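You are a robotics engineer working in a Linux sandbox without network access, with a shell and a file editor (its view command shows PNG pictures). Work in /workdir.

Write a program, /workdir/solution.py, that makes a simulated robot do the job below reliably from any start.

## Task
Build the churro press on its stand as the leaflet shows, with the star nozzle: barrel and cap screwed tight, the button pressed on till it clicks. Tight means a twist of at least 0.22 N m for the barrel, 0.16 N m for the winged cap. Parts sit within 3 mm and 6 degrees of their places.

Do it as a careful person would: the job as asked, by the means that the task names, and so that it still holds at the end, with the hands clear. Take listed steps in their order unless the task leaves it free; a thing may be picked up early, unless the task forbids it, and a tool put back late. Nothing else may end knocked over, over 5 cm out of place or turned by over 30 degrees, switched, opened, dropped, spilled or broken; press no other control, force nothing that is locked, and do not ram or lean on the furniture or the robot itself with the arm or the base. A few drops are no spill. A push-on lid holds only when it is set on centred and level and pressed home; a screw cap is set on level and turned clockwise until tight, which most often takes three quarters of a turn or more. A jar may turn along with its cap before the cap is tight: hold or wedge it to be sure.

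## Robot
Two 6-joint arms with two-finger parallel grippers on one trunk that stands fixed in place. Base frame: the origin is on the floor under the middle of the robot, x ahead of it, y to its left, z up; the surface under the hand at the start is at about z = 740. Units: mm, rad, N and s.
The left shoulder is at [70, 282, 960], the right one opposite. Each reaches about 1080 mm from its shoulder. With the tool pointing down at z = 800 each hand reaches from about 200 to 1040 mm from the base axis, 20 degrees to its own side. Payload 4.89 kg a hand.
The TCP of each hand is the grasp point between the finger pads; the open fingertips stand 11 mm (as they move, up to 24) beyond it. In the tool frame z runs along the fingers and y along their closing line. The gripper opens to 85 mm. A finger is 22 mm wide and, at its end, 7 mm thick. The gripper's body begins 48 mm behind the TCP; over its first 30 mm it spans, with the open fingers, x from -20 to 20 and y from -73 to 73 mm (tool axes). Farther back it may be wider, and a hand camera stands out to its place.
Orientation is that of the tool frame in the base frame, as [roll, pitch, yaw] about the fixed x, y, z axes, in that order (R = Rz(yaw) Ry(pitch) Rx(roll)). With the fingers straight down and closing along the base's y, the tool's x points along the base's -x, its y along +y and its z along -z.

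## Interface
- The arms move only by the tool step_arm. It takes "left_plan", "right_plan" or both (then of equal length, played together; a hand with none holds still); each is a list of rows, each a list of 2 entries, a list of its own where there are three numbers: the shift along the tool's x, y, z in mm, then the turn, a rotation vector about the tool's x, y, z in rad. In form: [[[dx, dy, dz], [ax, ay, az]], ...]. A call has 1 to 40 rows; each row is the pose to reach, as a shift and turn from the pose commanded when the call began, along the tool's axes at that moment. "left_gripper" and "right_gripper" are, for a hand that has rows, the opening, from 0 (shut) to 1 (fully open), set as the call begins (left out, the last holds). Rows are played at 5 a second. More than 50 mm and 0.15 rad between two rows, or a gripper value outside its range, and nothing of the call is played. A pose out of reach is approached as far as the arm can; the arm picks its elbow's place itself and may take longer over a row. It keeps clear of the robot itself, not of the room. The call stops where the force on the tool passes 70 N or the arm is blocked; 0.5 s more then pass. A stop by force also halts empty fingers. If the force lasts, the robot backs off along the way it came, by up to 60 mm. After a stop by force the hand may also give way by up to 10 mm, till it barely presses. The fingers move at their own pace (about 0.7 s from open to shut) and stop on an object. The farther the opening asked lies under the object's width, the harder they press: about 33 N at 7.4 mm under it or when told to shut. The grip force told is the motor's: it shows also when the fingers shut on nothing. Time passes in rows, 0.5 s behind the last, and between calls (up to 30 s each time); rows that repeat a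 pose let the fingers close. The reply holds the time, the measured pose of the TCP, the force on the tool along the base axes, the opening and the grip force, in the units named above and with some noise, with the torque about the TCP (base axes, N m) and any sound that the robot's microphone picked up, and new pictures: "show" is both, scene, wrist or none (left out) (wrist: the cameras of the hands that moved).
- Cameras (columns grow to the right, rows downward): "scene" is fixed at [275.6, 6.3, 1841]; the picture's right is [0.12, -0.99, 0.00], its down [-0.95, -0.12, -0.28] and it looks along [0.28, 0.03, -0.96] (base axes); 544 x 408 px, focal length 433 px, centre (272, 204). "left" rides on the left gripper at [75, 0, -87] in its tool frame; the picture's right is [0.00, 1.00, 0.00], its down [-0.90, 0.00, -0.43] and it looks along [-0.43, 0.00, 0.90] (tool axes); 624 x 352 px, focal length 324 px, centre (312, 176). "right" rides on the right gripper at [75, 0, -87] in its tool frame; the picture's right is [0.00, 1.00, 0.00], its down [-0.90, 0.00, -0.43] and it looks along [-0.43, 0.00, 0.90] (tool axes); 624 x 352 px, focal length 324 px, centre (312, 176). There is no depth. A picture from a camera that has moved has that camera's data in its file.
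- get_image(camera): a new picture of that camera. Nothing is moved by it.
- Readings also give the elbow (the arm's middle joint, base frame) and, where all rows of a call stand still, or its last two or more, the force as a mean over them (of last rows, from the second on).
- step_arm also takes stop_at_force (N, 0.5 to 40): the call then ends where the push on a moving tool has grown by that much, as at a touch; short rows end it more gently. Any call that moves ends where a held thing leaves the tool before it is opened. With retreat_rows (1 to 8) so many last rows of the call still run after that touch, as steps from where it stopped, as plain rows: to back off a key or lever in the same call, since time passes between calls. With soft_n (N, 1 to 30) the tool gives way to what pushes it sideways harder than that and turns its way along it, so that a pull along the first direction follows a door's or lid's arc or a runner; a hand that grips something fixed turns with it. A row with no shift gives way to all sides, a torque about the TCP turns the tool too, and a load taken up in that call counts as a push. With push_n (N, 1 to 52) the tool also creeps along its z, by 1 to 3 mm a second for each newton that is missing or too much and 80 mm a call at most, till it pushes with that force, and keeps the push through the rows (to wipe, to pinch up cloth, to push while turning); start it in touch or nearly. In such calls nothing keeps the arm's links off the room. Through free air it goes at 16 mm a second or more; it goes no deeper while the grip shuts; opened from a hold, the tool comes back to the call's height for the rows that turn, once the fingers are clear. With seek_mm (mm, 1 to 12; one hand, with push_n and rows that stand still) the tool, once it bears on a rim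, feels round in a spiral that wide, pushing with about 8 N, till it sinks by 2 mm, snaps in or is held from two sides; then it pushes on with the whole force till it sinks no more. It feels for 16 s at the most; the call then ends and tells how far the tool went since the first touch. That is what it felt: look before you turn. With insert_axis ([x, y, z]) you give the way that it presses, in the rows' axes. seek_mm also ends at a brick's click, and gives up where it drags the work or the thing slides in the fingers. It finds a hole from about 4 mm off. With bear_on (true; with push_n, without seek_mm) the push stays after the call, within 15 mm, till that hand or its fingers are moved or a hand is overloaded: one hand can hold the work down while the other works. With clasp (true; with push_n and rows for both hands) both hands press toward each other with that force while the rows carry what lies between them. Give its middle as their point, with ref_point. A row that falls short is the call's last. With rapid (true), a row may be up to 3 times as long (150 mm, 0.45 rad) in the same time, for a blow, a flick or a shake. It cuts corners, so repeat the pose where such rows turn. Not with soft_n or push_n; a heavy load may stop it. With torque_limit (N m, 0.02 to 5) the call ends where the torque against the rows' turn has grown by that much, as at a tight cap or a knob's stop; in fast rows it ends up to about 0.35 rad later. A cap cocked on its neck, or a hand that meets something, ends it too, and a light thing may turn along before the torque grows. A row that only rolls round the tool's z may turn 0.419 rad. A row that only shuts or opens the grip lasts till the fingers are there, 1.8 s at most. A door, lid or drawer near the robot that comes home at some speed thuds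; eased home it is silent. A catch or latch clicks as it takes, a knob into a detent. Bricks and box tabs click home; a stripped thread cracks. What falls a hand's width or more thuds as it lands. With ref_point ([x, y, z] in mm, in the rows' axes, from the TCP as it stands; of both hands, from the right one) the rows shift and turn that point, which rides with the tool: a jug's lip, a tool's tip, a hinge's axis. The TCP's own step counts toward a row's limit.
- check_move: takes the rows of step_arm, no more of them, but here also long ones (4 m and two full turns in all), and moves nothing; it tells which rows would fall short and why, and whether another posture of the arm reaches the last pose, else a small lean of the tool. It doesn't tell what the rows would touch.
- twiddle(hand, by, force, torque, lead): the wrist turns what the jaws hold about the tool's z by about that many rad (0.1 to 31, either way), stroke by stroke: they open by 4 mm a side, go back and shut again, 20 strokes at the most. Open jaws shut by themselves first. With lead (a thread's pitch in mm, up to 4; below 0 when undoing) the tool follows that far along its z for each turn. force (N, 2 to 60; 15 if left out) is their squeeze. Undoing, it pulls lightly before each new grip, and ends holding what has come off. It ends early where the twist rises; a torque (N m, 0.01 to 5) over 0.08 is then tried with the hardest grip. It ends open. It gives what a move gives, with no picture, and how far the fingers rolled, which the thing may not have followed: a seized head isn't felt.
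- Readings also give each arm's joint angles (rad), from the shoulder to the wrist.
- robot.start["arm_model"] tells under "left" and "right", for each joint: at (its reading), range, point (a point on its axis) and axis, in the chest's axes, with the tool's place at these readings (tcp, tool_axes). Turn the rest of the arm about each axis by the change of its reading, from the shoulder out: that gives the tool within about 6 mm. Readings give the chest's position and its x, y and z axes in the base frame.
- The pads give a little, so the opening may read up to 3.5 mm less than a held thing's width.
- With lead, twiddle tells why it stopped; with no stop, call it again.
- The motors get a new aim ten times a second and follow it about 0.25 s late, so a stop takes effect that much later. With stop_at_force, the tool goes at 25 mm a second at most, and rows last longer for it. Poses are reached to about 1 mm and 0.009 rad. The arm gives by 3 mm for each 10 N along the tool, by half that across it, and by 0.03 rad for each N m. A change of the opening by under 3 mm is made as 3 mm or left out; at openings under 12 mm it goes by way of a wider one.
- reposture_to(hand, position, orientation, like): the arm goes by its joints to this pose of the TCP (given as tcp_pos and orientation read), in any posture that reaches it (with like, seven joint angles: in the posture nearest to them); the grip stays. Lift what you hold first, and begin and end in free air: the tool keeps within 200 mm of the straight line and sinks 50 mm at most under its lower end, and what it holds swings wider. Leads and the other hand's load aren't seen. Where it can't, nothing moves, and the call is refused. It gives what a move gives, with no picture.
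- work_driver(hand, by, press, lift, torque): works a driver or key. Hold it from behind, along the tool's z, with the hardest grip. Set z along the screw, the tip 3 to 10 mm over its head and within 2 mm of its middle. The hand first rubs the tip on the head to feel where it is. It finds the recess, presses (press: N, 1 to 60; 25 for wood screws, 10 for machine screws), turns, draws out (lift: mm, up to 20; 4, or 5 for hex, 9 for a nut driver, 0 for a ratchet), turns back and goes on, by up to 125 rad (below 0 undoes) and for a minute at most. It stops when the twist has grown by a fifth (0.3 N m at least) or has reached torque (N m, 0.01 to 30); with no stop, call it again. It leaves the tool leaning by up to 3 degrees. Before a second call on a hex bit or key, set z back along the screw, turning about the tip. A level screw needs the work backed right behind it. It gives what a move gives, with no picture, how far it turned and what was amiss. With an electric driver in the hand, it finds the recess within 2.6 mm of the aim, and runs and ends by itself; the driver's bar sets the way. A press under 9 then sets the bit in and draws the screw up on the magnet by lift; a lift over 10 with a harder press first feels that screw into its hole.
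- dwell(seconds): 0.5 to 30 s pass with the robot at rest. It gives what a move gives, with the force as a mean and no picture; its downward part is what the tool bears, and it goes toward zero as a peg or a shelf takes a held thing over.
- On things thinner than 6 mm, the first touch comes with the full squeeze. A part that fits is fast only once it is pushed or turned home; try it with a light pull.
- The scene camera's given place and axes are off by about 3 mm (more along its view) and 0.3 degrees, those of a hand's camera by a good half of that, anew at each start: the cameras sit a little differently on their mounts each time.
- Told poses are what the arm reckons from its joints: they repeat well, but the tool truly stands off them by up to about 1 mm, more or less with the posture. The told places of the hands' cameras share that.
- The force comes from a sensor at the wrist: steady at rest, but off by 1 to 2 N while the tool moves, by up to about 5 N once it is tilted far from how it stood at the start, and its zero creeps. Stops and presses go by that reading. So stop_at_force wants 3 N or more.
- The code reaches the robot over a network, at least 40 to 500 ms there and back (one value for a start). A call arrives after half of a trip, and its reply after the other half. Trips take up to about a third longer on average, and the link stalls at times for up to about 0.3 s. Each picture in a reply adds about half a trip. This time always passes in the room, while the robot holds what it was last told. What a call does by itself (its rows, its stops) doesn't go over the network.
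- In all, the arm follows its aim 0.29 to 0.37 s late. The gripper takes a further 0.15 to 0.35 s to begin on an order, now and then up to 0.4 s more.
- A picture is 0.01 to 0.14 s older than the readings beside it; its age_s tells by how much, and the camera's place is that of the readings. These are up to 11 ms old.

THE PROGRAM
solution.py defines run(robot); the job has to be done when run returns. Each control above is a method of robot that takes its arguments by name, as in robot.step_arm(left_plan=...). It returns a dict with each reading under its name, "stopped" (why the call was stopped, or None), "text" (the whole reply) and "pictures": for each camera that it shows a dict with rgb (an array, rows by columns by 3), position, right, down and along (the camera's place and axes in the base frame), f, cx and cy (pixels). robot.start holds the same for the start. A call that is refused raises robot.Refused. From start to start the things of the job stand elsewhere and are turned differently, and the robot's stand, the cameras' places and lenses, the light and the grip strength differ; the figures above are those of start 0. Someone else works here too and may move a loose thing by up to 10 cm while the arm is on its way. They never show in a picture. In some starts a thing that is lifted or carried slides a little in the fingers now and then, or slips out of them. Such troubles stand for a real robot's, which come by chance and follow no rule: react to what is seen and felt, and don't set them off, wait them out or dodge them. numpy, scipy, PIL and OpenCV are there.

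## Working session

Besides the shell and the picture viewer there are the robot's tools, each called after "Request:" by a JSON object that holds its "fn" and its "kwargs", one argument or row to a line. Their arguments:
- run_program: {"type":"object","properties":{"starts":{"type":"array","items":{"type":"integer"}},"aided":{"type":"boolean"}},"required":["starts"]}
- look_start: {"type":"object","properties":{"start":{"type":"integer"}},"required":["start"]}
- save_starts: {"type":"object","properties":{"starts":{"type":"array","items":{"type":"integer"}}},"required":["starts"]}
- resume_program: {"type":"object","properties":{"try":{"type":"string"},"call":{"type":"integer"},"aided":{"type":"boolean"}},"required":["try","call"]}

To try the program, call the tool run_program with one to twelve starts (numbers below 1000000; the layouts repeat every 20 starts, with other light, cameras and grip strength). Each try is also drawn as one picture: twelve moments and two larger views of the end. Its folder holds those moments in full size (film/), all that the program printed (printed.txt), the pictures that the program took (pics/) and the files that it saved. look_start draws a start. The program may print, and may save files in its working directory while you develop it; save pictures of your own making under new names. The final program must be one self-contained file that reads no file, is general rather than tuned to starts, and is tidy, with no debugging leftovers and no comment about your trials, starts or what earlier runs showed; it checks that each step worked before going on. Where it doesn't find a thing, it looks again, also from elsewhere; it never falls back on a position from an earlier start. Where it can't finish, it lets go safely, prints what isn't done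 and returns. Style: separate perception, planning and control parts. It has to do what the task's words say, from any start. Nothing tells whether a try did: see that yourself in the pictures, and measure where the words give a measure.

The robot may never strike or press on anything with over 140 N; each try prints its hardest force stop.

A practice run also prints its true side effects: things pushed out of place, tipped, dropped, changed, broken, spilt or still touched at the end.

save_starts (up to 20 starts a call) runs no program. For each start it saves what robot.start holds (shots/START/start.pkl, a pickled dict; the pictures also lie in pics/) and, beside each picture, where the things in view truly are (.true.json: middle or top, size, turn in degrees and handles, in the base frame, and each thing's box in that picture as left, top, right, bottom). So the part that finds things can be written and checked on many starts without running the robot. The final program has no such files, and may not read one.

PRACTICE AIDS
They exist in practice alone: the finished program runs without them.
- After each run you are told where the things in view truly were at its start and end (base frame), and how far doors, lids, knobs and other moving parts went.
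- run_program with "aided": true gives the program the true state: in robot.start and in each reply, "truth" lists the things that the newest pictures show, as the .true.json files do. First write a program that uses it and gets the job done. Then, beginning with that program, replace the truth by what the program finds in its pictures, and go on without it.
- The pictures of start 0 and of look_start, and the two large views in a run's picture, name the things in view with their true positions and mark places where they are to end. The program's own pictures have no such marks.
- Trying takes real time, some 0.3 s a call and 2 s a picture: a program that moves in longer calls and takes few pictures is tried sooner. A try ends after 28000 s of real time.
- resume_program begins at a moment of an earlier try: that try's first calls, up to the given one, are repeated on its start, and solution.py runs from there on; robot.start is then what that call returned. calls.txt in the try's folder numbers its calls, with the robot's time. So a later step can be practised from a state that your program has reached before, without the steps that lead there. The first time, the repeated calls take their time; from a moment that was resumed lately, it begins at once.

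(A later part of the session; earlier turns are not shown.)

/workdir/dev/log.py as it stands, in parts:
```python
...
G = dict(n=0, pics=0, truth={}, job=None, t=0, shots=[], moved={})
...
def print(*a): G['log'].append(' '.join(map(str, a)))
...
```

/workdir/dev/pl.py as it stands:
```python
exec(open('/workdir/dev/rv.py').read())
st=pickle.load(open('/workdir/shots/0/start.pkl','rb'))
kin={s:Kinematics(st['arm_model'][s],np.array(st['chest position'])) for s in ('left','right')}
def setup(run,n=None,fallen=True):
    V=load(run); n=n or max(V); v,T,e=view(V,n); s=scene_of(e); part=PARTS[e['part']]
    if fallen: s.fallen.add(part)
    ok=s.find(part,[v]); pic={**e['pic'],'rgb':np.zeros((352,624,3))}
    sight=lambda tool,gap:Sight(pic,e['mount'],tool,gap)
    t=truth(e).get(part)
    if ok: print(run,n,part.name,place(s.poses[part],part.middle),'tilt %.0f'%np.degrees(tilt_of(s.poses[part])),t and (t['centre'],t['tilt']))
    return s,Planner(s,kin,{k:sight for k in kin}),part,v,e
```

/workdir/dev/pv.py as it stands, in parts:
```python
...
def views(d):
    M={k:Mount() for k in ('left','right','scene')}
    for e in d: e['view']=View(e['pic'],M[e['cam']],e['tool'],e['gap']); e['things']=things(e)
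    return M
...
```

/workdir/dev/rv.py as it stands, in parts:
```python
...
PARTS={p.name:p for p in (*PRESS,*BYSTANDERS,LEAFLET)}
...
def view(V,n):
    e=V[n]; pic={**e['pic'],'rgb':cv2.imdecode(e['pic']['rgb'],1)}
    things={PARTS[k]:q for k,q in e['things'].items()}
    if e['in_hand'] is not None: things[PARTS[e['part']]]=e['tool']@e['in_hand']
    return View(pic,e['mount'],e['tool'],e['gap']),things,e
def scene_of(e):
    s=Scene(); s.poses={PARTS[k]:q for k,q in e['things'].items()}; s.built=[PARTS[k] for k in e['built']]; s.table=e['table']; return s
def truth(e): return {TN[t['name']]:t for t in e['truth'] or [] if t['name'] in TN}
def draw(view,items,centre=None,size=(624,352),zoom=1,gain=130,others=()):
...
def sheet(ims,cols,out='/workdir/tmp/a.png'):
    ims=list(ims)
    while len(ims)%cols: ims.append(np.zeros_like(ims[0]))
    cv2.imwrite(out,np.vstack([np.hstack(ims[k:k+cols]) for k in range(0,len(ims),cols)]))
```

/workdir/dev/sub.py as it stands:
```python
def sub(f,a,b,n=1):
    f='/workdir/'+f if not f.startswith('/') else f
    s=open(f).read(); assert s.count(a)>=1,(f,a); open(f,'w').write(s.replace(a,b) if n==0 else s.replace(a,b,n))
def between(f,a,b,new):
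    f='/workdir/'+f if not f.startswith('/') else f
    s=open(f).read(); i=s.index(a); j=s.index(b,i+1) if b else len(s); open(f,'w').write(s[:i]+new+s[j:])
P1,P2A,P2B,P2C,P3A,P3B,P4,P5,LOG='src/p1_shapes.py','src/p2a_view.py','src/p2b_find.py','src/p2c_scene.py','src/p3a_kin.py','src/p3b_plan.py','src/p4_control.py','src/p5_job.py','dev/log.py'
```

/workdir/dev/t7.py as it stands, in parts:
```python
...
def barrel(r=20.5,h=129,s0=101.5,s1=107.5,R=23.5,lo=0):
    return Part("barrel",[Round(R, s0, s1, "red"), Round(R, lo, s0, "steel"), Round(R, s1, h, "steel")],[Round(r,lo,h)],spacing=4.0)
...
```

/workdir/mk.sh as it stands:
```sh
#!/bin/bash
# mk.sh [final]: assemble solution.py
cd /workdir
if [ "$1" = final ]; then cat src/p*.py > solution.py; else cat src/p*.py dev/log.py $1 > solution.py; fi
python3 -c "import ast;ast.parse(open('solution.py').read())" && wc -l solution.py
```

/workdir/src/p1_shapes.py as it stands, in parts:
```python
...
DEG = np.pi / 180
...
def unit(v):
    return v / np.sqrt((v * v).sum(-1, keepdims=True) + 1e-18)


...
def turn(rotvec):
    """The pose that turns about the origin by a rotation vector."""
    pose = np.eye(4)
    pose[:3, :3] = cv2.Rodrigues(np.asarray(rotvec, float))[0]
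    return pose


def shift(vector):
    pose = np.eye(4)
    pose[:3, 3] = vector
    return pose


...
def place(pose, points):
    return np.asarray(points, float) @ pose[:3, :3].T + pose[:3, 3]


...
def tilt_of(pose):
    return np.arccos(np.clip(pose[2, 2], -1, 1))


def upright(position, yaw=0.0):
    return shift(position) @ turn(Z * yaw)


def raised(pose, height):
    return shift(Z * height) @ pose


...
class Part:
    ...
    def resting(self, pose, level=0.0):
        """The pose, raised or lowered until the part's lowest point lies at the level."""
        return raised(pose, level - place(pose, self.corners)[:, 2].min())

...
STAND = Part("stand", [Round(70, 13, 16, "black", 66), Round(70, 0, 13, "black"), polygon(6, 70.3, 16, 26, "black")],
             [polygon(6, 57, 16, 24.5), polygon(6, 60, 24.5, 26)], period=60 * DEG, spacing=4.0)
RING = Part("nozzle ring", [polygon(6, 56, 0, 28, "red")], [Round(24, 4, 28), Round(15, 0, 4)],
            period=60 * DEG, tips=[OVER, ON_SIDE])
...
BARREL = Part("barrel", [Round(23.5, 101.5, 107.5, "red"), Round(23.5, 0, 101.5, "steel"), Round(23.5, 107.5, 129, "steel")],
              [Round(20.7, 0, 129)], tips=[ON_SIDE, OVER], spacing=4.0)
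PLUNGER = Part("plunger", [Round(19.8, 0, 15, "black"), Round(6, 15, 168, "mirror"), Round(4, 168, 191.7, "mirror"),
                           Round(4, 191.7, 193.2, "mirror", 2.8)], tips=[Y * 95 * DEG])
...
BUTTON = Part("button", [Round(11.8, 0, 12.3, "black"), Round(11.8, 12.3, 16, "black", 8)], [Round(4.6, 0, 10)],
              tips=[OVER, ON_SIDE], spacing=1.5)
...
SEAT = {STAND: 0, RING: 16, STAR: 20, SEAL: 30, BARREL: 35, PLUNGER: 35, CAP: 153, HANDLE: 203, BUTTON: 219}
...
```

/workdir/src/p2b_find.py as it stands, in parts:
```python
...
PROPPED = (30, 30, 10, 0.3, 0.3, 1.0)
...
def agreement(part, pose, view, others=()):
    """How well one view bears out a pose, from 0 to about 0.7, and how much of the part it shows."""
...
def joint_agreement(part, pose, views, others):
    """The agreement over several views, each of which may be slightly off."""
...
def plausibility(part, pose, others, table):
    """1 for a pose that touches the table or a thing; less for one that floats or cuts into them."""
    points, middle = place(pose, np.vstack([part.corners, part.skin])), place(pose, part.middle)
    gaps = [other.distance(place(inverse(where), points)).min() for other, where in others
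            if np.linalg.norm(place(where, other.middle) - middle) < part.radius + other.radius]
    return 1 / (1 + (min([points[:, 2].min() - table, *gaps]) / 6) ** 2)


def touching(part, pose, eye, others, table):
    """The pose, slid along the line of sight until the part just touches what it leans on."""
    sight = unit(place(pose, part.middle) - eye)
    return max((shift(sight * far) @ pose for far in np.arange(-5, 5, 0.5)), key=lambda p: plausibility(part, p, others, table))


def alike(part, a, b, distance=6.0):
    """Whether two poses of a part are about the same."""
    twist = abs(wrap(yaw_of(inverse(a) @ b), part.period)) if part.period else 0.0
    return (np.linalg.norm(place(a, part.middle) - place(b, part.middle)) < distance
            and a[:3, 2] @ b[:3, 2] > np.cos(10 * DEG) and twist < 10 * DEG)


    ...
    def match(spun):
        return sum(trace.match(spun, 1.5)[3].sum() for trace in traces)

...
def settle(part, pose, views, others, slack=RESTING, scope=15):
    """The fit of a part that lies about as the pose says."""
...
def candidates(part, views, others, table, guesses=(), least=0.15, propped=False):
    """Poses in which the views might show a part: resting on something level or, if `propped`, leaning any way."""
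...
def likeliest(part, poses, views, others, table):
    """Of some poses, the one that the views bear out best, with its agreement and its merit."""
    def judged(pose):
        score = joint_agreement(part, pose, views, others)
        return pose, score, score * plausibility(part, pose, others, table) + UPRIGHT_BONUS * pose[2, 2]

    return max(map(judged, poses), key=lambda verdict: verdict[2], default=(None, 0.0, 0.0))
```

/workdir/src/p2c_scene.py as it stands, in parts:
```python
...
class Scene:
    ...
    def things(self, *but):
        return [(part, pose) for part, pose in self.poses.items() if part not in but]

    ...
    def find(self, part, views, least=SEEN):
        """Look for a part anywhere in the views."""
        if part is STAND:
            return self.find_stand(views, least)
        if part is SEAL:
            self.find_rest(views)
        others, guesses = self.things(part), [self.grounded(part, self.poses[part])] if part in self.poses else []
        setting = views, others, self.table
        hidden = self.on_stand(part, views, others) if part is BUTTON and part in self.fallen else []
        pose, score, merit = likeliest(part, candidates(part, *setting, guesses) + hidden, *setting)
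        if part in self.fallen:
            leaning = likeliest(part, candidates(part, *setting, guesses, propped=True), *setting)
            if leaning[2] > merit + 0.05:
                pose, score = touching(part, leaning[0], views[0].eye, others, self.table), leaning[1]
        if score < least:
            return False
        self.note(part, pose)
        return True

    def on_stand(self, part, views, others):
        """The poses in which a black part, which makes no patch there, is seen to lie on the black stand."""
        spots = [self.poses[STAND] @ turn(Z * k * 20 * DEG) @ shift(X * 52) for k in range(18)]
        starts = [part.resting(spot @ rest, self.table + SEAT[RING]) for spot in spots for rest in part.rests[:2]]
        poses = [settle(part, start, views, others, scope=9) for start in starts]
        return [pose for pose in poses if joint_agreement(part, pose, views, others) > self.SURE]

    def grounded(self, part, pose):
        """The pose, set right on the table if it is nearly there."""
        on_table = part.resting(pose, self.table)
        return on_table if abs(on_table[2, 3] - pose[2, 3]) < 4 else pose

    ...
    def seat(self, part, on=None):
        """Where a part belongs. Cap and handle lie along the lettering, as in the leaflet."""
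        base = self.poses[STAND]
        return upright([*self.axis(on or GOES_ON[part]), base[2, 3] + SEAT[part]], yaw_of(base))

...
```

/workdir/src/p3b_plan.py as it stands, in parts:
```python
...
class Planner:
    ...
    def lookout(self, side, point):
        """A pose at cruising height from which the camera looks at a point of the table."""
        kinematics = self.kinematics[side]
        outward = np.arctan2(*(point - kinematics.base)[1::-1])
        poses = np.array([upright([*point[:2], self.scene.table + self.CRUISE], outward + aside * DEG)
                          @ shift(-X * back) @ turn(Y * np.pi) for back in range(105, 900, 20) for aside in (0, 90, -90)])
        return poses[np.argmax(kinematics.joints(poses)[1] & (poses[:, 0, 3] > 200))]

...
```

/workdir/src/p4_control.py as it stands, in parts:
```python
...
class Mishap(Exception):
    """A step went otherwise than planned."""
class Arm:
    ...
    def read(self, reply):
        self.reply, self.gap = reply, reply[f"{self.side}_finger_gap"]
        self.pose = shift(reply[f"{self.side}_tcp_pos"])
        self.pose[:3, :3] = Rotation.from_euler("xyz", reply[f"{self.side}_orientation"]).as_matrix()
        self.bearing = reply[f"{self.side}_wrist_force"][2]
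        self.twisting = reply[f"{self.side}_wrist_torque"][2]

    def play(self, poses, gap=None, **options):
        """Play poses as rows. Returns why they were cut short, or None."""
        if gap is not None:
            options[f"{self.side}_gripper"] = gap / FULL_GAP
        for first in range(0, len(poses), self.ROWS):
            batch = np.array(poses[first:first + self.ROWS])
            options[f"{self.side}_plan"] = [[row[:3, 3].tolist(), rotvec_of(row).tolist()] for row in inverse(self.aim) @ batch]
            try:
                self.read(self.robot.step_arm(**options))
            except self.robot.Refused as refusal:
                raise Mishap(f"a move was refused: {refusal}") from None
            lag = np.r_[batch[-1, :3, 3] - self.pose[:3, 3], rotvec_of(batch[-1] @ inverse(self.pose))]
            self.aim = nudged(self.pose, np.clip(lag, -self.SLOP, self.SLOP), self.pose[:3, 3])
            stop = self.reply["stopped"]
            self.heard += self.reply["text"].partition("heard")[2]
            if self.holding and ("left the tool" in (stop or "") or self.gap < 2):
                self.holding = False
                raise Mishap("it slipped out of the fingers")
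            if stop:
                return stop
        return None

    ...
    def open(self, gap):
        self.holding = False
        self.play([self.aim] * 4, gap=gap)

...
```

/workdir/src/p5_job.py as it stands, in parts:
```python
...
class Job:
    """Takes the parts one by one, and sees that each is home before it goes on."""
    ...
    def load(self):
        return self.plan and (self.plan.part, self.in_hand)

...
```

View /workdir/tmp/a.png

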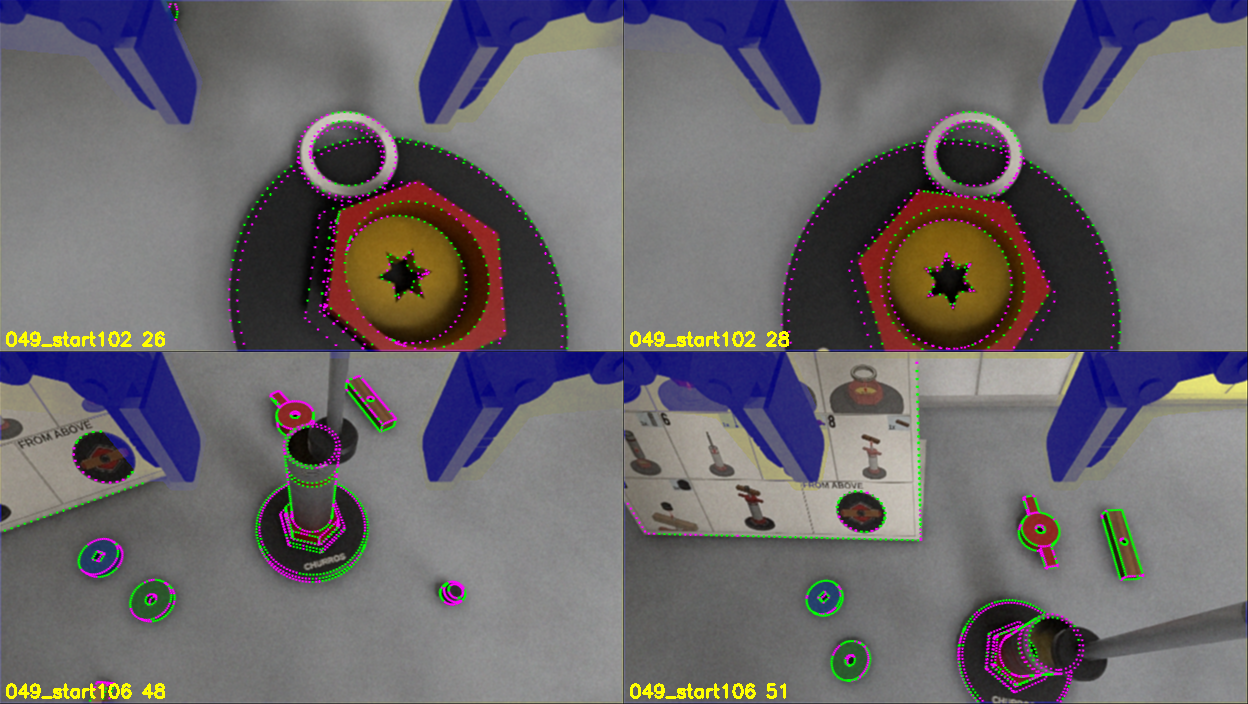

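```bash
cd /workdir; cp -r src tmp/src_049; cat > tmp/e1.py <<'E'
exec(open('/workdir/dev/sub.py').read())
sub(P2C,'''        hidden = self.on_stand(part, views, others) if part is BUTTON and part in self.fallen else []
        pose, score, merit = likeliest(part, candidates(part, *setting, guesses) + hidden, *setting)''','''        perched = self.perched(part, views, others) if part in self.fallen else []
        pose, score, merit = likeliest(part, candidates(part, *setting, guesses) + perched, *setting)''')
between(P2C,'    def on_stand(self','    def grounded(self','''    def perched(self, part, views, others):
        """The poses in which a black part is seen to lie on the black stand or in the dark mouth of the barrel."""
        poses = []
        if part is BUTTON:
            spots = [self.poses[STAND] @ turn(Z * k * 20 * DEG) @ shift(X * 52) for k in range(18)]
            starts = [part.resting(spot @ rest, self.table + SEAT[RING]) for spot in spots for rest in part.rests[:2]]
            poses = [settle(part, start, views, others, scope=9) for start in starts]
        if part is PLUNGER:
            mouths = [raised(self.seat(BARREL), BARREL.height) @ turn(Z * k * 30 * DEG) for k in range(12)]
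            poses = [settle(part, mouth @ shift(X * 14), views, others, scope=9) for mouth in mouths[::2]]
            starts = [mouth @ turn(Y * tilt * DEG) @ shift(-Z * 7) for mouth in mouths for tilt in (15, 35, 55)]
            poses += [settle(part, start, views, others, PROPPED, 9) for start in starts]
        return [pose for pose in poses if joint_agreement(part, pose, views, others) > self.SURE]

''')
E
python3 tmp/e1.py; cat > tmp/t1.py <<'E'
exec(open('/workdir/dev/pl.py').read())
for run,ns in (('049_start106',range(48,65)),('048_start92',None)):
    V=load(run)
    if ns is None: ns=[n for n in V if V[n]['part']=='plunger' and V[n]['in_hand'] is None and 'plunger' not in V[n]['things']]
    for n in ns:
        if n not in V: continue
        v,T,e=view(V,n); s=scene_of(e); s.fallen.add(PLUNGER); t0=time.time()
        others=s.things(PLUNGER)
        ps=s.perched(PLUNGER,[v],others)
        t=truth(e).get(PLUNGER)
        b=likeliest(PLUNGER,ps,[v],others,s.table)
        print(run,n,len(ps),'%.1fs'%(time.time()-t0),t and (t['centre'],t['tilt']), b[0] is not None and (place(b[0],PLUNGER.middle),round(np.degrees(tilt_of(b[0]))),round(b[1],2),round(b[2],2)))
E
python3 tmp/t1.py
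```

```text
049_start106 48 0 2.4s ([715.0, 88.0, 1002.0], 0) False
049_start106 49 0 0.6s ([715.0, 88.0, 1002.0], 0) False
049_start106 50 0 2.1s ([715.0, 88.0, 1002.0], 0) False
049_start106 51 0 3.0s ([715.0, 88.0, 1002.0], 0) False
049_start106 52 0 0.6s ([715.0, 88.0, 1002.0], 0) False
049_start106 53 0 1.8s ([715.0, 88.0, 1002.0], 0) False
049_start106 54 0 0.6s ([715.0, 88.0, 1002.0], 0) False
049_start106 55 0 0.8s ([715.0, 88.0, 1002.0], 0) False
049_start106 56 0 0.6s ([715.0, 88.0, 1002.0], 0) False
049_start106 57 0 0.8s ([715.0, 88.0, 1002.0], 0) False
049_start106 58 0 0.7s ([715.0, 88.0, 1002.0], 0) False
049_start106 59 0 2.2s ([715.0, 88.0, 1002.0], 0) False
049_start106 60 0 0.6s ([715.0, 88.0, 1002.0], 0) False
049_start106 61 0 0.6s ([715.0, 88.0, 1002.0], 0) False
049_start106 62 0 0.6s ([715.0, 88.0, 1002.0], 0) False
049_start106 63 0 0.6s ([715.0, 88.0, 1002.0], 0) False
049_start106 64 0 0.6s ([715.0, 88.0, 1002.0], 0) False
048_start92 48 0 1.6s ([698.0, 92.0, 940.0], 66) False
048_start92 49 0 0.4s ([698.0, 92.0, 940.0], 66) False
048_start92 50 0 1.6s ([698.0, 92.0, 940.0], 66) False
048_start92 51 0 1.8s ([698.0, 92.0, 940.0], 66) False
048_start92 52 0 0.7s ([698.0, 92.0, 940.0], 66) False
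048_start92 53 0 1.6s ([698.0, 92.0, 940.0], 66) False
048_start92 54 1 1.9s ([698.0, 92.0, 940.0], 66) (array([696.6 ,  76.48, 932.29]), 59, np.float64(0.36), np.float64(0.35))
048_start92 55 0 0.5s ([698.0, 92.0, 940.0], 66) False
048_start92 56 0 0.6s ([698.0, 92.0, 940.0], 66) False
048_start92 57 0 1.2s ([698.0, 92.0, 940.0], 66) False
048_start92 58 0 0.6s ([698.0, 92.0, 940.0], 66) False
048_start92 59 0 0.3s ([698.0, 92.0, 940.0], 66) False
048_start92 60 0 0.3s ([698.0, 92.0, 940.0], 66) False
048_start92 61 0 0.3s ([698.0, 92.0, 940.0], 66) False
048_start92 62 0 0.8s ([698.0, 92.0, 940.0], 66) False
048_start92 63 0 0.3s ([698.0, 92.0, 940.0], 66) False
048_start92 64 0 0.4s ([698.0, 92.0, 940.0], 66) False
```

```bash
cd /workdir; cat > tmp/t2.py <<'E'
exec(open('/workdir/dev/pl.py').read())
ims=[]
run='049_start106'; V=load(run)
for n in (48,50,51,59):
    v,T,e=view(V,n); s=scene_of(e); others=s.things(PLUNGER); t=truth(e)[PLUNGER]
    pose=shift(np.array(t['centre'])-PLUNGER.middle)
    p=settle(PLUNGER,pose,[v],others,scope=3)
    print(n,agreement(PLUNGER,pose,v,others),agreement(PLUNGER,p,v,others),joint_agreement(PLUNGER,p,[v],others),place(p,PLUNGER.middle))
    ims.append(draw(v,[(PLUNGER,p)],others=others))
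sheet(ims,2)
E
python3 tmp/t2.py
```

```text
48 (np.float64(0.26679900900454007), np.float64(0.24363636363636362)) (np.float64(0.36694763011617887), np.float64(0.2536231884057971)) 0.08929851144112184 [ 712.71   88.78 1001.96]
50 (np.float64(0.19315815054526847), np.float64(0.15034965034965034)) (0.0, 0.0) 0.0 [ 712.81   87.94 1002.01]
51 (np.float64(0.4884681715040452), np.float64(0.4020618556701031)) (np.float64(0.4997398766558888), np.float64(0.4061433447098976)) 0.22587410450176953 [ 714.96   88.2  1001.97]
59 (0.0, 0.0) (0.0, 0.0) 0.0 [ 715.   88. 1002.]
```

View /workdir/tmp/a.png

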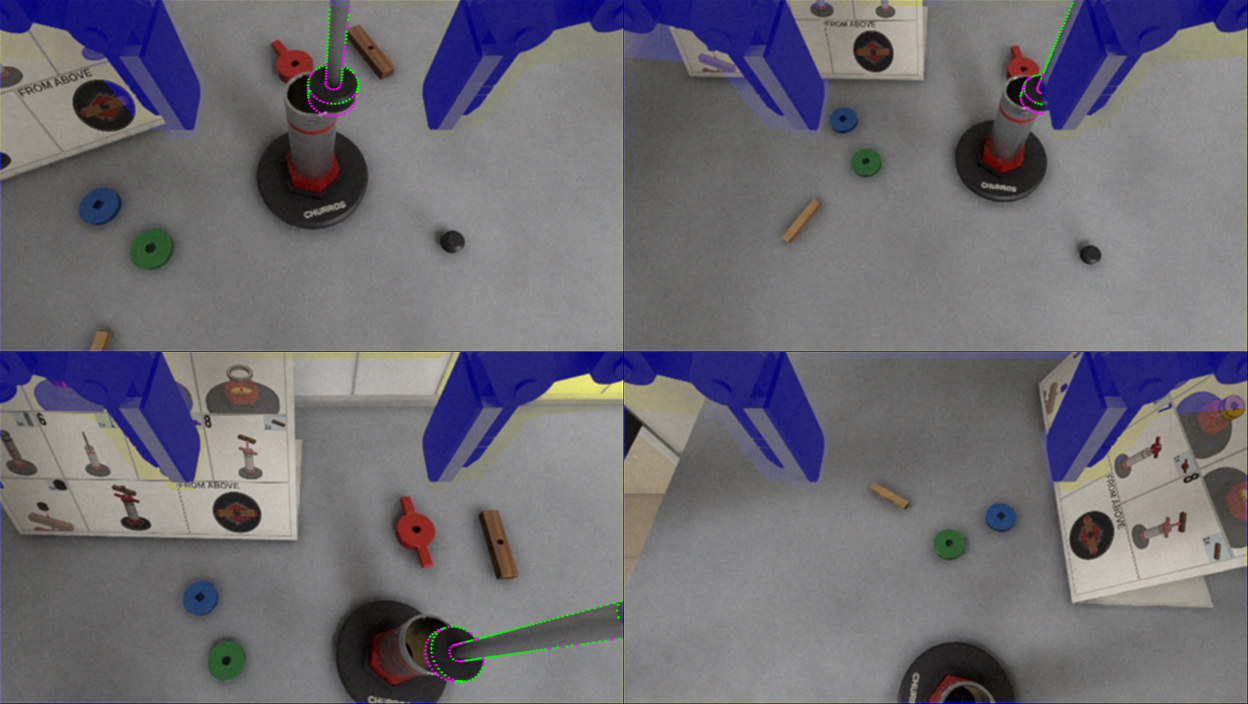

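```bash
cd /workdir; cat > tmp/e2.py <<'E'
exec(open('/workdir/dev/sub.py').read())
sub(P3B,'''        """A pose at cruising height from which the camera looks at a point of the table."""
        kinematics = self.kinematics[side]
        outward = np.arctan2(*(point - kinematics.base)[1::-1])
        poses = np.array([upright([*point[:2], self.scene.table + self.CRUISE], outward + aside * DEG)''','''        """A pose, at cruising height or higher, from which the camera looks down at a point."""
        kinematics, z = self.kinematics[side], max(self.scene.table + self.CRUISE, point[2] + 160)
        outward = np.arctan2(*(point - kinematics.base)[1::-1])
        poses = np.array([upright([*point[:2], z], outward + aside * DEG)''')
sub(P4,'''            if self.holding and ("left the tool" in (stop or "") or self.gap < 2):
                self.holding = False
                raise Mishap("it slipped out of the fingers")
''','''            if self.holding and ("left the tool" in (stop or "") or self.gap < 2):
                self.holding = False
                raise Mishap("it slipped out of the fingers")
''')
E
python3 tmp/e2.py; grep -n "p47\|p48" runs/049_start106/log.txt | cut -c1-120; grep -n "p47\|p48" runs/048_start92/log.txt | cut -c1-120; python3 dev/mkboot.py 049_start106 48; sed -n 218,226p runs/049_start106/calls.txt | cut -c1-150
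```

```text
100:[218 p47 t494]  hand 0.52 d [ 0.5 -0.3  0. ] [ 0.1  0.2 -0. ] err[ 0.6  0.1 -0.6] tilt0/0
101:[219 p47 t498]   ! DEV DROP 13 17 at [-15.8 -25.7 177.5]
103:[225 p48 t508]  find plunger False -1.00  10.7s
98:[213 p47 t478]  hand 0.50 d [0.3 0.1 0. ] [-0.1  0.  -0. ] err[-0.1 -0.2 -0.9] tilt0/0
99:[214 p47 t483]   ! DEV DROP 16 19 at [  0.6 -21.  185.1]
101:[220 p48 t494]  find plunger False -1.00  0.6s
2009 solution.py
218 493.9 s step_arm
219 498.0 s step_arm
220 499.2 s step_arm
221 500.3 s step_arm
222 502.8 s dwell
223 503.7 s step_arm
224 507.2 s step_arm
225 508.0 s step_arm
226 522.6 s step_arm
```

```bash
cd /workdir; cat > tmp/near.py <<'E'
_loc = Job.locate
def _loc2(s, part, near=None):
    if not G.get('once'): G['once'] = 1; near = place(s.arm.pose, [0, 0, 40])
    return _loc(s, part, near)
Job.locate = _loc2
E
python3 dev/mkboot.py 049_start106 48 tmp/near.py; sed -n 213,221p runs/048_start92/calls.txt | cut -c1-150
```

```text
2014 solution.py
213 478.4 s step_arm
214 483.3 s step_arm
215 484.7 s step_arm
216 485.9 s step_arm
217 488.5 s dwell
218 489.5 s step_arm
219 492.8 s step_arm
220 493.8 s step_arm
221 498.7 s step_arm
```

Request:
{"fn": "resume_program", "kwargs": {
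  "try": "049_start106",
  "call": 222,
  "aided": true
}}

```text
start 106: the program ran to its end; ended at 870 s after 177 calls; force stops 0; side effects: none; picture: runs/050_start106/film.png
truly, at the start (base frame, mm): churro press stand middle [725.0, 102.0, 753.0], turned -99.0 degrees; nozzle ring middle [590.0, 258.0, 754.0], turned -143.0 degrees; star nozzle middle [523.0, 379.0, 745.0], turned -95.0 degrees; white seal middle [627.0, 392.0, 754.0], turned -122.0 degrees; plunger middle [641.0, -25.0, 837.0], turned 132.0 degrees; wooden handle middle [878.0, -70.0, 748.0], turned 2.0 degrees; barrel middle [758.0, -267.0, 764.0], turned -22.0 degrees; winged cap middle [897.0, 48.0, 749.0], turned 9.0 degrees; black button middle [577.0, -6.0, 748.0], turned 115.0 degrees; round nozzle middle [720.0, 310.0, 745.0], turned -90.0 degrees; seal rest middle [627.0, 392.0, 746.0], turned -122.0 degrees; square nozzle middle [800.0, 355.0, 745.0], turned -90.0 degrees
truly, at the end (base frame, mm): churro press stand middle [724.0, 102.0, 753.0], turned -99.0 degrees; nozzle ring middle [724.0, 102.0, 770.0], turned -161.0 degrees; plunger middle [725.0, 102.0, 872.0], turned 143.0 degrees; wooden handle middle [725.0, 102.0, 951.0], turned 82.0 degrees; barrel middle [724.0, 102.0, 840.0], turned -24.0 degrees; winged cap middle [724.0, 102.0, 902.0], turned 82.0 degrees; black button middle [725.0, 102.0, 967.0], turned 115.0 degrees
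[177 p29 t870] END built 9 cpu 46
```

```bash
cd /workdir; head -20 runs/050_start106/log.txt | cut -c1-170; python3 dev/mkboot.py 048_start92 48 tmp/near.py
```

```text
[0 p0 t0] == plunger
[3 p1 t508]  find plunger True 0.41 err[ 1.6 -1.4 -2.2] tilt0/0 11.6s
[3 p1 t508]  plan ('left', True, 'lean0/0', 'tilt0>0', array([724.3, 102.1, 780.2])) 0.2s
[5 p2 t523]  find plunger True 0.44 err[ 1.9 -1.2 -2.1] tilt0/0 10.2s
[5 p2 t523]  plan ('left', True, 'lean0/0', 'tilt0>0', array([724.3, 102.1, 780.2])) 0.3s
[7 p3 t537]  find plunger True 0.42 err[ 0.7 -0.6 -2.1] tilt0/0 7.1s
[11 p3 t554]  shut 11.6 26.8
[13 p4 t556]  hand 0.48 d [ 0.1  0.2 -0. ] [ 0.   0.1 -0. ] err[ 0.7 -0.1 -1.8] tilt0/0
[15 p5 t559]  hand 0.47 d [ 0.1 -0.  -0. ] [ 0.   0.1 -0. ] err[ 0.3 -0.1 -2.1] tilt0/1
[15 p5 t559]  base True 0.38 err[ 0.7  0.1 -0.3] tilt0/0 | e ring 0.31 [-2.2  0.9] | barrel 0.28 [-1.   0.3]
[17 p6 t562]  hand 0.47 d [ 0. -0.  0.] [ 0. -0. -0.] err[ 0.6 -0.4 -1.7] tilt0/1
[22 p6 t580]  touch True h-1.2 [0.4 0.1 0.2]
[27 p7 t588]  seated plunger True 0.33 [ 0.6 -0.2  0.5] err[ 0.2  0.2 -0.2] tilt0/0
[27 p7 t588] == winged cap
[27 p7 t588]  plan ('right', False, 'lean15/15', 'tilt0>0', array([ 747.2, -152.7,  744. ])) 0.7s
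[32 p8 t603]  find winged cap True 0.39 err[ 0.4 -0.1 -0.2] tilt0/0 0.5s
[32 p8 t603]  plan ('right', False, 'lean15/15', 'tilt0>0', array([ 747.4, -152.1,  744. ])) 0.6s
[34 p9 t609]  find winged cap True 0.40 err[ 0.8  0.3 -0.7] tilt0/0 0.5s
[38 p9 t617]  shut 54.7 26.8
[40 p10 t619]  hand 0.36 d [-0.3 -0.1  0. ] [ 0.  -0.   0.2] err[ 0.4  0.4 -0.8] tilt0/0
2014 solution.py
```

Request:
{"fn": "resume_program", "kwargs": {
  "try": "048_start92",
  "call": 217,
  "aided": true
}}

```text
start 92: the program ran to its end; ended at 935 s after 196 calls; force stops 0; side effects: none; picture: runs/051_start92/film.png
truly, at the start (base frame, mm): churro press stand middle [691.0, 10.0, 753.0], turned -90.0 degrees; nozzle ring middle [540.0, 173.0, 754.0], turned -83.0 degrees; star nozzle middle [463.0, 258.0, 745.0], turned 58.0 degrees; white seal middle [629.0, 316.0, 754.0], turned -62.0 degrees; plunger middle [704.0, -167.0, 837.0], turned 171.0 degrees; wooden handle middle [571.0, -114.0, 748.0], turned -73.0 degrees; barrel middle [895.0, 4.0, 764.0], turned -89.0 degrees; winged cap middle [926.0, -167.0, 749.0], turned -82.0 degrees; black button middle [534.0, -226.0, 748.0], turned -85.0 degrees; round nozzle middle [670.0, 210.0, 745.0], turned -90.0 degrees; seal rest middle [629.0, 316.0, 746.0], turned -62.0 degrees; square nozzle middle [750.0, 255.0, 745.0], turned -90.0 degrees
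truly, at the end (base frame, mm): churro press stand middle [691.0, 10.0, 753.0], turned -90.0 degrees; nozzle ring middle [691.0, 10.0, 770.0], turned -91.0 degrees; plunger middle [691.0, 10.0, 872.0], turned 166.0 degrees; wooden handle middle [691.0, 10.0, 951.0], turned -88.0 degrees; barrel middle [691.0, 10.0, 840.0], turned -74.0 degrees; winged cap middle [691.0, 10.0, 902.0], turned -90.0 degrees; black button middle [691.0, 10.0, 967.0], turned -61.0 degrees
[196 p38 t935] END built 9 cpu 63
```

```bash
cd /workdir; head -32 runs/051_start92/log.txt | cut -c1-170
```

```text
[0 p0 t0] == plunger
[3 p1 t494]  find plunger False -1.00  1.6s
[5 p2 t502]  find plunger False -1.00  0.5s
[7 p3 t506]  find plunger False -1.00  1.4s
[9 p4 t512]  find plunger False -1.00  2.9s
[13 p5 t525]  find plunger False -1.00  0.5s
[15 p6 t530]  find plunger False -1.00  3.2s
[17 p7 t537]  find plunger True 0.46 err[ -0.9 -11.4  -6.5] tilt59/66 7.5s
[17 p7 t537]  plan ('left', False, 'lean29/30', 'tilt59>0', array([747.1, 130.6, 744. ])) 2.3s
[19 p8 t551]  find plunger False 0.09  4.8s
[21 p9 t560]  find plunger False 0.00  0.6s
[23 p10 t565]  find plunger False 0.08  3.1s
[25 p11 t572]  find plunger True 0.45 err[ -0.8 -11.3  -6.5] tilt59/66 8.0s
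[25 p11 t572]  plan ('left', False, 'lean29/30', 'tilt59>0', array([747.2, 130.7, 744. ])) 1.2s
[27 p12 t586]  find plunger True 0.33 err[ -1.1 -11.4  -6.5] tilt59/66 7.1s
[31 p12 t604]  shut 12.0 28.9
[33 p13 t606]  hand 0.34 d [-0.5  1.2  0.2] [ 0.1 -0.2  0.6] err[ -1.4 -12.5  -3.6] tilt58/59
[35 p14 t612]  hand SLID 0.28 d [-5.7 -0.6 10. ] [ 0.1 -2.9 -0.3] err[  0.    0.4 -18.3] tilt3/1
[37 p14 t615]  touch False z735.7 [-1.7 -0.5 -3.1]
[39 p14 t619]  plan ('left', True, 'lean0/0', 'tilt0>0', array([690.5,  10.6, 780.4])) 0.2s
[42 p15 t626]  find plunger True 0.42 err[ 0.5  0.6 -0.4] tilt0/0 0.8s
[42 p15 t626]  plan ('left', True, 'lean0/0', 'tilt0>0', array([690.5,  10.6, 780.4])) 0.2s
[44 p16 t631]  find plunger True 0.47 err[ 0.1  0.4 -0.5] tilt0/0 0.8s
[48 p16 t642]  shut 12.0 28.6
[50 p17 t645]  hand 0.45 d [ 0.4 -0.2  0. ] [0.1 0.  0. ] err[-0.3 -0.2 -1.1] tilt0/0
[52 p18 t650]  hand SLID 0.54 d [ 0.1 -0.   2.6] [ 0.   0.7 -0. ] err[ 1.5 -0.5 -3.2] tilt1/0
[52 p18 t650]  base True 0.37 err[ 0.1  0.4 -0.4] tilt0/0 | e ring 0.48 [-0.2 -0.2] | barrel 0.35 [-1.1  0.4]
[54 p19 t653]  hand 0.51 d [0. 0. 0.] [-0.  0.  0.] err[ 1.5 -0.8 -3. ] tilt0/1
[59 p19 t671]  touch True h-2.5 [-1.  -0.2  1.2]
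[64 p20 t680]  seated plunger True 0.29 [ 0.4 -1.7  0.4] err[-0.4 -0.  -0.4] tilt1/0
[64 p20 t680] == winged cap
[64 p20 t680]  plan ('right', True, 'lean0/0', 'tilt0>0', array([689.9,  10.8, 904.6])) 0.1s
```

```bash
cd /workdir; ls runs | cut -c1-3 | uniq -c | tail -22 | tr '\n' ' '; cat > tmp/t3.py <<'E'
exec(open('/workdir/dev/pl.py').read())
import re,os
def touch2(part,pose,v,others,table,k):
    sight=unit(place(pose,part.middle)-v.eye)
    return max((shift(sight*far)@pose for far in np.arange(-5,5,0.5)),key=lambda p: plausibility(part,p,others,table)**k*(agreement(part,p,v,others)[0]+0.1))
for d in sorted(glob.glob('/workdir/runs/04[4-9]_*')):
    if not os.path.exists(d+'/log.txt'): continue
    L=open(d+'/log.txt').read().split('\n'); V=None
    for l in L:
        m=re.match(r'\[\d+ p(\d+) t\d+\]  find (.*) True (\S+) err\[.*\] tilt(\d+)/(\d+)',l)
        if not m or int(m[4]) in (0,90,95,180): continue
        V=V or load(os.path.basename(d)); n=int(m[1]); v,T,e=view(V,n); s=scene_of(e); part=PARTS[m[2]]
        others=s.things(part); g=[s.grounded(part,s.poses[part])] if part in s.poses else []
        st_=[v],others,s.table
        lean=likeliest(part,candidates(part,*st_,g,propped=True),*st_)
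        if lean[0] is None or part not in truth(e): continue
        c=truth(e)[part]['centre']
        er=lambda p:'%4.1f'%np.linalg.norm(place(p,part.middle)-c)
        print(os.path.basename(d),n,part.name[-6:],m[4],m[5],'d%3.0f'%np.linalg.norm(v.eye-c),er(lean[0]),er(touching(part,lean[0],v.eye,others,s.table)),*[er(touch2(part,lean[0],v,others,s.table,k)) for k in (1,4,10)],flush=True)
E
timeout 550 python3 tmp/t3.py
```

```text
      1 030       1 031       9 032       6 033      12 034       1 035       1 036       1 037       1 038       4 039       6 040       1 041      12 042      12 043       1 044       1 045       1 046       1 047      12 048      12 049       1 050       1 051 044_start58 1 nozzle 44 46 d385  0.6  1.5  0.7  1.5  1.5
045_start58 2 nozzle 71 46 d481 10.0  7.6  9.0  9.0  9.0
045_start58 3 nozzle 43 46 d385  1.2  0.7  0.7  0.7  0.7
045_start58 4 nozzle 45 46 d168  0.4  1.1  0.4  1.1  1.1
045_start58 5 nozzle 45 35 d389  5.6  4.0  4.2  3.9  4.0
045_start58 6 nozzle 35 35 d172  0.7  1.5  1.1  1.1  1.5
045_start58 7 nozzle 36 35 d167  0.5  1.0  0.5  0.7  1.0
045_start58 8 nozzle 27 33 d386  3.8  1.4  1.8  1.0  1.4
045_start58 9 nozzle 33 33 d167  0.6  0.6  0.6  0.4  0.4
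045_start58 10 nozzle 33 33 d195  0.6  0.7  0.6  0.7  0.7
045_start58 13 nozzle 33 0 d472 20.3 16.0 16.9 16.0 16.0
045_start58 14 nozzle 1 0 d204  1.4  0.3  0.9  0.5  0.5
046_start65 2 seal 22 21 d483  2.3  2.0  2.3  1.6  2.0
046_start65 3 seal 22 21 d397  1.6  1.7  0.8  0.7  1.3
046_start65 4 seal 22 21 d185  0.4  0.8  0.4  0.8  0.8
046_start65 5 seal 22 20 d399  2.0  1.1  3.0  1.1  1.1
046_start65 6 seal 20 20 d157  0.9  0.5  0.9  0.5  0.5
048_start84 9 stand 1 0 d405  2.5  1.0  1.1  0.7  1.0
048_start87 22 nozzle 21 27 d381  3.8  3.3  3.3  3.3  3.3
048_start87 23 nozzle 21 27 d407  7.3  3.3  3.8  3.3  3.3
048_start87 24 nozzle 31 27 d192  2.1  1.6  2.1  1.6  1.6
048_start87 25 nozzle 31 27 d182  1.6  0.2  1.1  0.6  0.6
048_start87 73 handle 6 0 d414  1.1  1.5  1.5  1.5  1.5
048_start87 74 handle 5 0 d163  0.1  1.5  0.1  0.5  1.0
048_start89 36 seal 34 32 d419  1.6  3.2  1.3  3.2  3.2
048_start89 37 seal 34 32 d406  4.7  2.1  2.2  2.2  2.1
048_start89 38 seal 32 32 d198  2.1  0.8  2.1  1.6  1.2
048_start89 48 barrel 93 90 d407  3.3  2.9  2.9  2.9  2.9
048_start89 49 barrel 93 90 d399  1.2  1.7  1.7  1.7  1.7
048_start89 86 button 1 0 d235  2.7  1.2  1.5  1.2  1.2
048_start89 87 button 1 0 d162  3.2  1.3  2.3  1.6  1.2
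048_start91 44 barrel 166 0 d572 79.3 76.0 79.3 76.0 76.0
048_start91 46 barrel 166 0 d572 75.9 72.8 75.9 72.8 72.8
048_start91 49 barrel 166 0 d572 71.3 73.0 72.4 72.7 73.0
048_start91 52 barrel 166 0 d572 75.2 72.8 73.7 73.1 72.8
048_start91 55 barrel 166 0 d571 74.9 71.8 72.7 72.1 71.8
048_start92 24 seal 45 51 d373  8.0  3.7  3.7  3.7  3.7
048_start92 25 seal 51 51 d385  3.1  0.9  1.2  1.2  1.2
048_start92 26 seal 51 51 d169  0.7  0.9  0.2  0.4  0.9
048_start93 41 barrel 19 0 d353 17.0 17.3 17.3 17.3 17.3
048_start94 29 seal 31 30 d563  1.9  1.8  1.2  1.8  1.8
048_start94 30 seal 31 30 d406  1.8  1.8  1.3  1.8  1.8
048_start94 31 seal 31 30 d184  0.4  0.4  0.5  0.5  0.4
048_start94 33 seal 34 34 d400  3.0  2.5  2.1  2.5  2.5
048_start94 34 seal 34 34 d405  3.7  4.1  4.1  4.1  4.1
048_start94 35 seal 34 34 d190  1.5  0.9  2.0  1.1  0.9
048_start94 73 handle 2 0 d427  1.7  1.7  1.7  1.7  1.7
048_start94 74 handle 2 0 d411  3.8  2.3  2.3  2.3  2.3
048_start94 75 handle 2 0 d160  0.5  0.9  0.5  0.5  0.9
048_start95 18 nozzle 28 28 d413  3.6  0.8  0.6  0.8  0.8
048_start95 19 nozzle 28 28 d404  3.0  0.9  0.7  0.9  0.9
048_start95 20 nozzle 28 28 d153  0.4  0.4  0.4  0.4  0.4
048_start95 75 handle 3 0 d410  1.3  1.7  1.3  1.7  1.7
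048_start95 76 handle 3 0 d159  0.3  0.7  0.3  0.3  0.7
049_start101 18 nozzle 28 27 d444  1.6  4.3  2.0  3.8  4.3
049_start101 19 nozzle 28 27 d407  1.7  4.2  3.7  4.2  4.2
049_start101 20 nozzle 29 27 d154  1.5  1.5  1.5  1.5  1.5
049_start101 22 nozzle 29 27 d155  1.2  1.2  1.2  1.2  1.2
049_start101 36 barrel 8 0 d356  6.7  6.6  6.6  6.6  6.6
049_start101 37 barrel 8 0 d359  4.0  5.5  5.1  5.1  5.5
049_start101 64 handle 4 0 d407  2.0  1.6  1.6  1.6  1.6
049_start101 66 handle 4 0 d155  0.5  0.4  0.5  0.5  0.4
049_start102 25 seal 2 180 d403  3.5  1.3  3.0  3.0  1.3
049_start102 26 seal 1 180 d157  0.7  4.6  0.6  0.6  0.6
049_start102 27 seal 3 180 d402  3.0  1.5  3.4  3.4  1.5
049_start102 28 seal 1 180 d156  1.1  3.0  0.9  0.9  0.9
049_start102 29 seal 2 180 d402  3.3  2.3  3.3  2.9  2.3
049_start102 30 seal 1 180 d158  2.1  1.6  2.1  2.1  2.1
049_start103 24 seal 17 18 d392  3.3  1.3  1.5  1.3  1.3
049_start103 25 seal 17 18 d416  4.9  0.6  0.6  0.6  0.6
049_start103 26 seal 18 18 d170  1.1  1.1  1.1  0.7  0.7
049_start103 27 seal 18 18 d413  3.3  1.1  1.1  1.1  1.1
049_start103 28 seal 18 18 d184  1.1  1.9  1.1  0.2  1.4
049_start106 12 e ring 10 6 d378  1.5  5.8  2.4  2.4  2.4
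049_start106 13 e ring 7 6 d384  2.6  2.6  2.6  2.6  2.6
049_start106 14 e ring 6 6 d161  0.5  1.3  0.5  0.5  0.5
049_start97 12 e ring 22 22 d365  0.9  0.7  0.2  0.7  0.7
049_start97 13 e ring 22 22 d394  1.2  0.9  0.9  0.9  0.9
049_start97 14 e ring 22 22 d182  0.2  0.6  0.2  0.2  0.2
```

```bash
cd /workdir; cat > tmp/e3.py <<'E'
exec(open('/workdir/dev/sub.py').read())
between(P2B,'def touching(','def alike(','''def touching(part, pose, view, others, table):
    """The pose, slid along the line of sight, as far as the view allows, until the part touches what it leans on."""
    sight = unit(place(pose, part.middle) - view.eye)
    return max((shift(sight * far) @ pose for far in np.arange(-5, 5, 0.5)),
               key=lambda p: plausibility(part, p, others, table) ** 4 * (agreement(part, p, view, others)[0] + 0.1))


''')
sub(P2C,'leaning[0], views[0].eye,','leaning[0], views[0],')
E
python3 tmp/e3.py; grep -n -A42 "== barrel" runs/048_start91/log.txt | cut -c1-150; tail -3 runs/048_start91/log.txt | cut -c1-200
```

```text
57:[119 p35 t296] == barrel
58-[119 p35 t296]  plan ('right', False, 'lean45/45', 'tilt90>0', array([559.7,  57.9, 744. ])) 3.1s
59-[124 p36 t316]  find barrel True 0.42 err[-1.2 -1.  -0.4] tilt90/90 0.2s
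60-[124 p36 t316]  plan ('right', False, 'lean45/45', 'tilt90>0', array([559.8,  57. , 744. ])) 1.5s
61-[126 p37 t323]  find barrel True 0.40 err[-0.1 -0.4 -0.1] tilt90/90 0.2s
62-[130 p37 t335]  shut 46.8 26.9
63-[132 p38 t338]  hand SLID 0.25 d [-10.3   0.    7.9] [-0.  -3.5  0.1] err[-0.3  1.1  5.6] tilt87/90
64-[134 p39 t344]  hand 0.28 d [ 0.1  0.3 -0. ] [0.1 0.  0.4] err[-1.1 -6.7  1.9] tilt0/9
65-[136 p39 t347]  touch True z744.6 [ 1.  -1.4 -1.5]
66-[138 p39 t352]  plan ('left', True, 'lean0/0', 'tilt0>0', array([777.2,  -9.1, 788. ])) 0.1s
67-[143 p40 t366]  find barrel True 0.32 err[-2.   0.8  4. ] tilt0/0 0.3s
68-[143 p40 t366]  plan ('left', True, 'lean0/0', 'tilt0>0', array([777.2,  -9.1, 788. ])) 0.1s
69-[145 p41 t372]  find barrel True 0.34 err[ 0.3 -0.4 -0.8] tilt0/0 0.3s
70-[149 p41 t383]  shut 46.0 26.9
71-[151 p42 t386]  hand 0.43 d [ 0.1 -0.1  0. ] [ 0. -0.  0.] err[ 0.2 -0.5 -1. ] tilt0/0
72-[152 p42 t389]   ! stopped in row 10 (left hand): the held thing left the tool  
73-barrel: it slipped out of the fingers
74-[156 p43 t399]  find barrel False -1.00  3.0s
75-[158 p44 t408]  find barrel True 0.34 err[ 66.8 -31.7  17.8] tilt166/0 4.4s
76-[158 p44 t408]  plan ('left', False, 'lean31/45', 'tilt166>90', array([612. , -56.5, 767.4])) 5.5s
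77-[160 p45 t424]  find barrel False 0.00  1.0s
78-[162 p46 t430]  find barrel True 0.38 err[ 67.5 -32.2  17.8] tilt166/0 4.6s
79-[162 p46 t430]  plan ('left', False, 'lean31/45', 'tilt166>90', array([597.1, -63.5, 767.4])) 4.8s
80-[165 p47 t448]  find barrel False 0.01  1.7s
81-[167 p48 t455]  find barrel False 0.00  1.2s
82-[169 p49 t462]  find barrel True 0.39 err[ 67.4 -32.1  17.8] tilt166/0 5.6s
83-[169 p49 t462]  plan ('left', False, 'lean46/30', 'tilt166>90', array([626. , -46.7, 767.4])) 6.2s
84-[172 p50 t482]  find barrel False 0.02  2.0s
85-[174 p51 t489]  find barrel False 0.00  3.3s
86-[176 p52 t498]  find barrel True 0.40 err[ 67.8 -31.9  17.8] tilt166/0 6.0s
87-[176 p52 t498]  plan ('left', False, 'lean31/45', 'tilt166>90', array([580.8, -65.4, 767.5])) 6.3s
88-[179 p53 t519]  find barrel False 0.01  2.2s
89-[181 p54 t526]  find barrel False 0.00  3.1s
90-[183 p55 t535]  find barrel True 0.37 err[ 66.8 -32.3  17.8] tilt166/0 5.5s
91-[183 p55 t535]  plan ('right', False, 'lean46/30', 'tilt166>90', array([579.8, -65.8, 767.4])) 5.5s
92-[187 p56 t560]  find barrel False 0.01  8.1s
93-[189 p57 t577]  find barrel True 0.38 err[-0.8 -1.8 -0.6] tilt0/0 3.9s
94-barrel: it doesn't lie still
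95-[189 p57 t577]  plan ('left', True, 'lean0/0', 'tilt0>0', array([777.2,  -9.1, 788. ])) 0.2s
96-[194 p58 t595]  find barrel True 0.53 err[-0.2 -0.5 -0.5] tilt0/0 4.8s
97-[194 p58 t595]  plan ('left', True, 'lean0/0', 'tilt0>0', array([777.2,  -9.1, 788. ])) 0.2s
98-[196 p59 t605]  find barrel True 0.35 err[ 0.  -0.5 -0.6] tilt0/0 3.9s
99-[200 p59 t620]  shut 46.8 26.6
plunger: no way was found for the hand
Stopped, because the plunger couldn't be put in place. Not done: plunger, winged cap, wooden handle, button
[298 p69 t868] END built 5 cpu 246 
```

```bash
cd /workdir; ./mk.sh
```

```text
1993 solution.py
```

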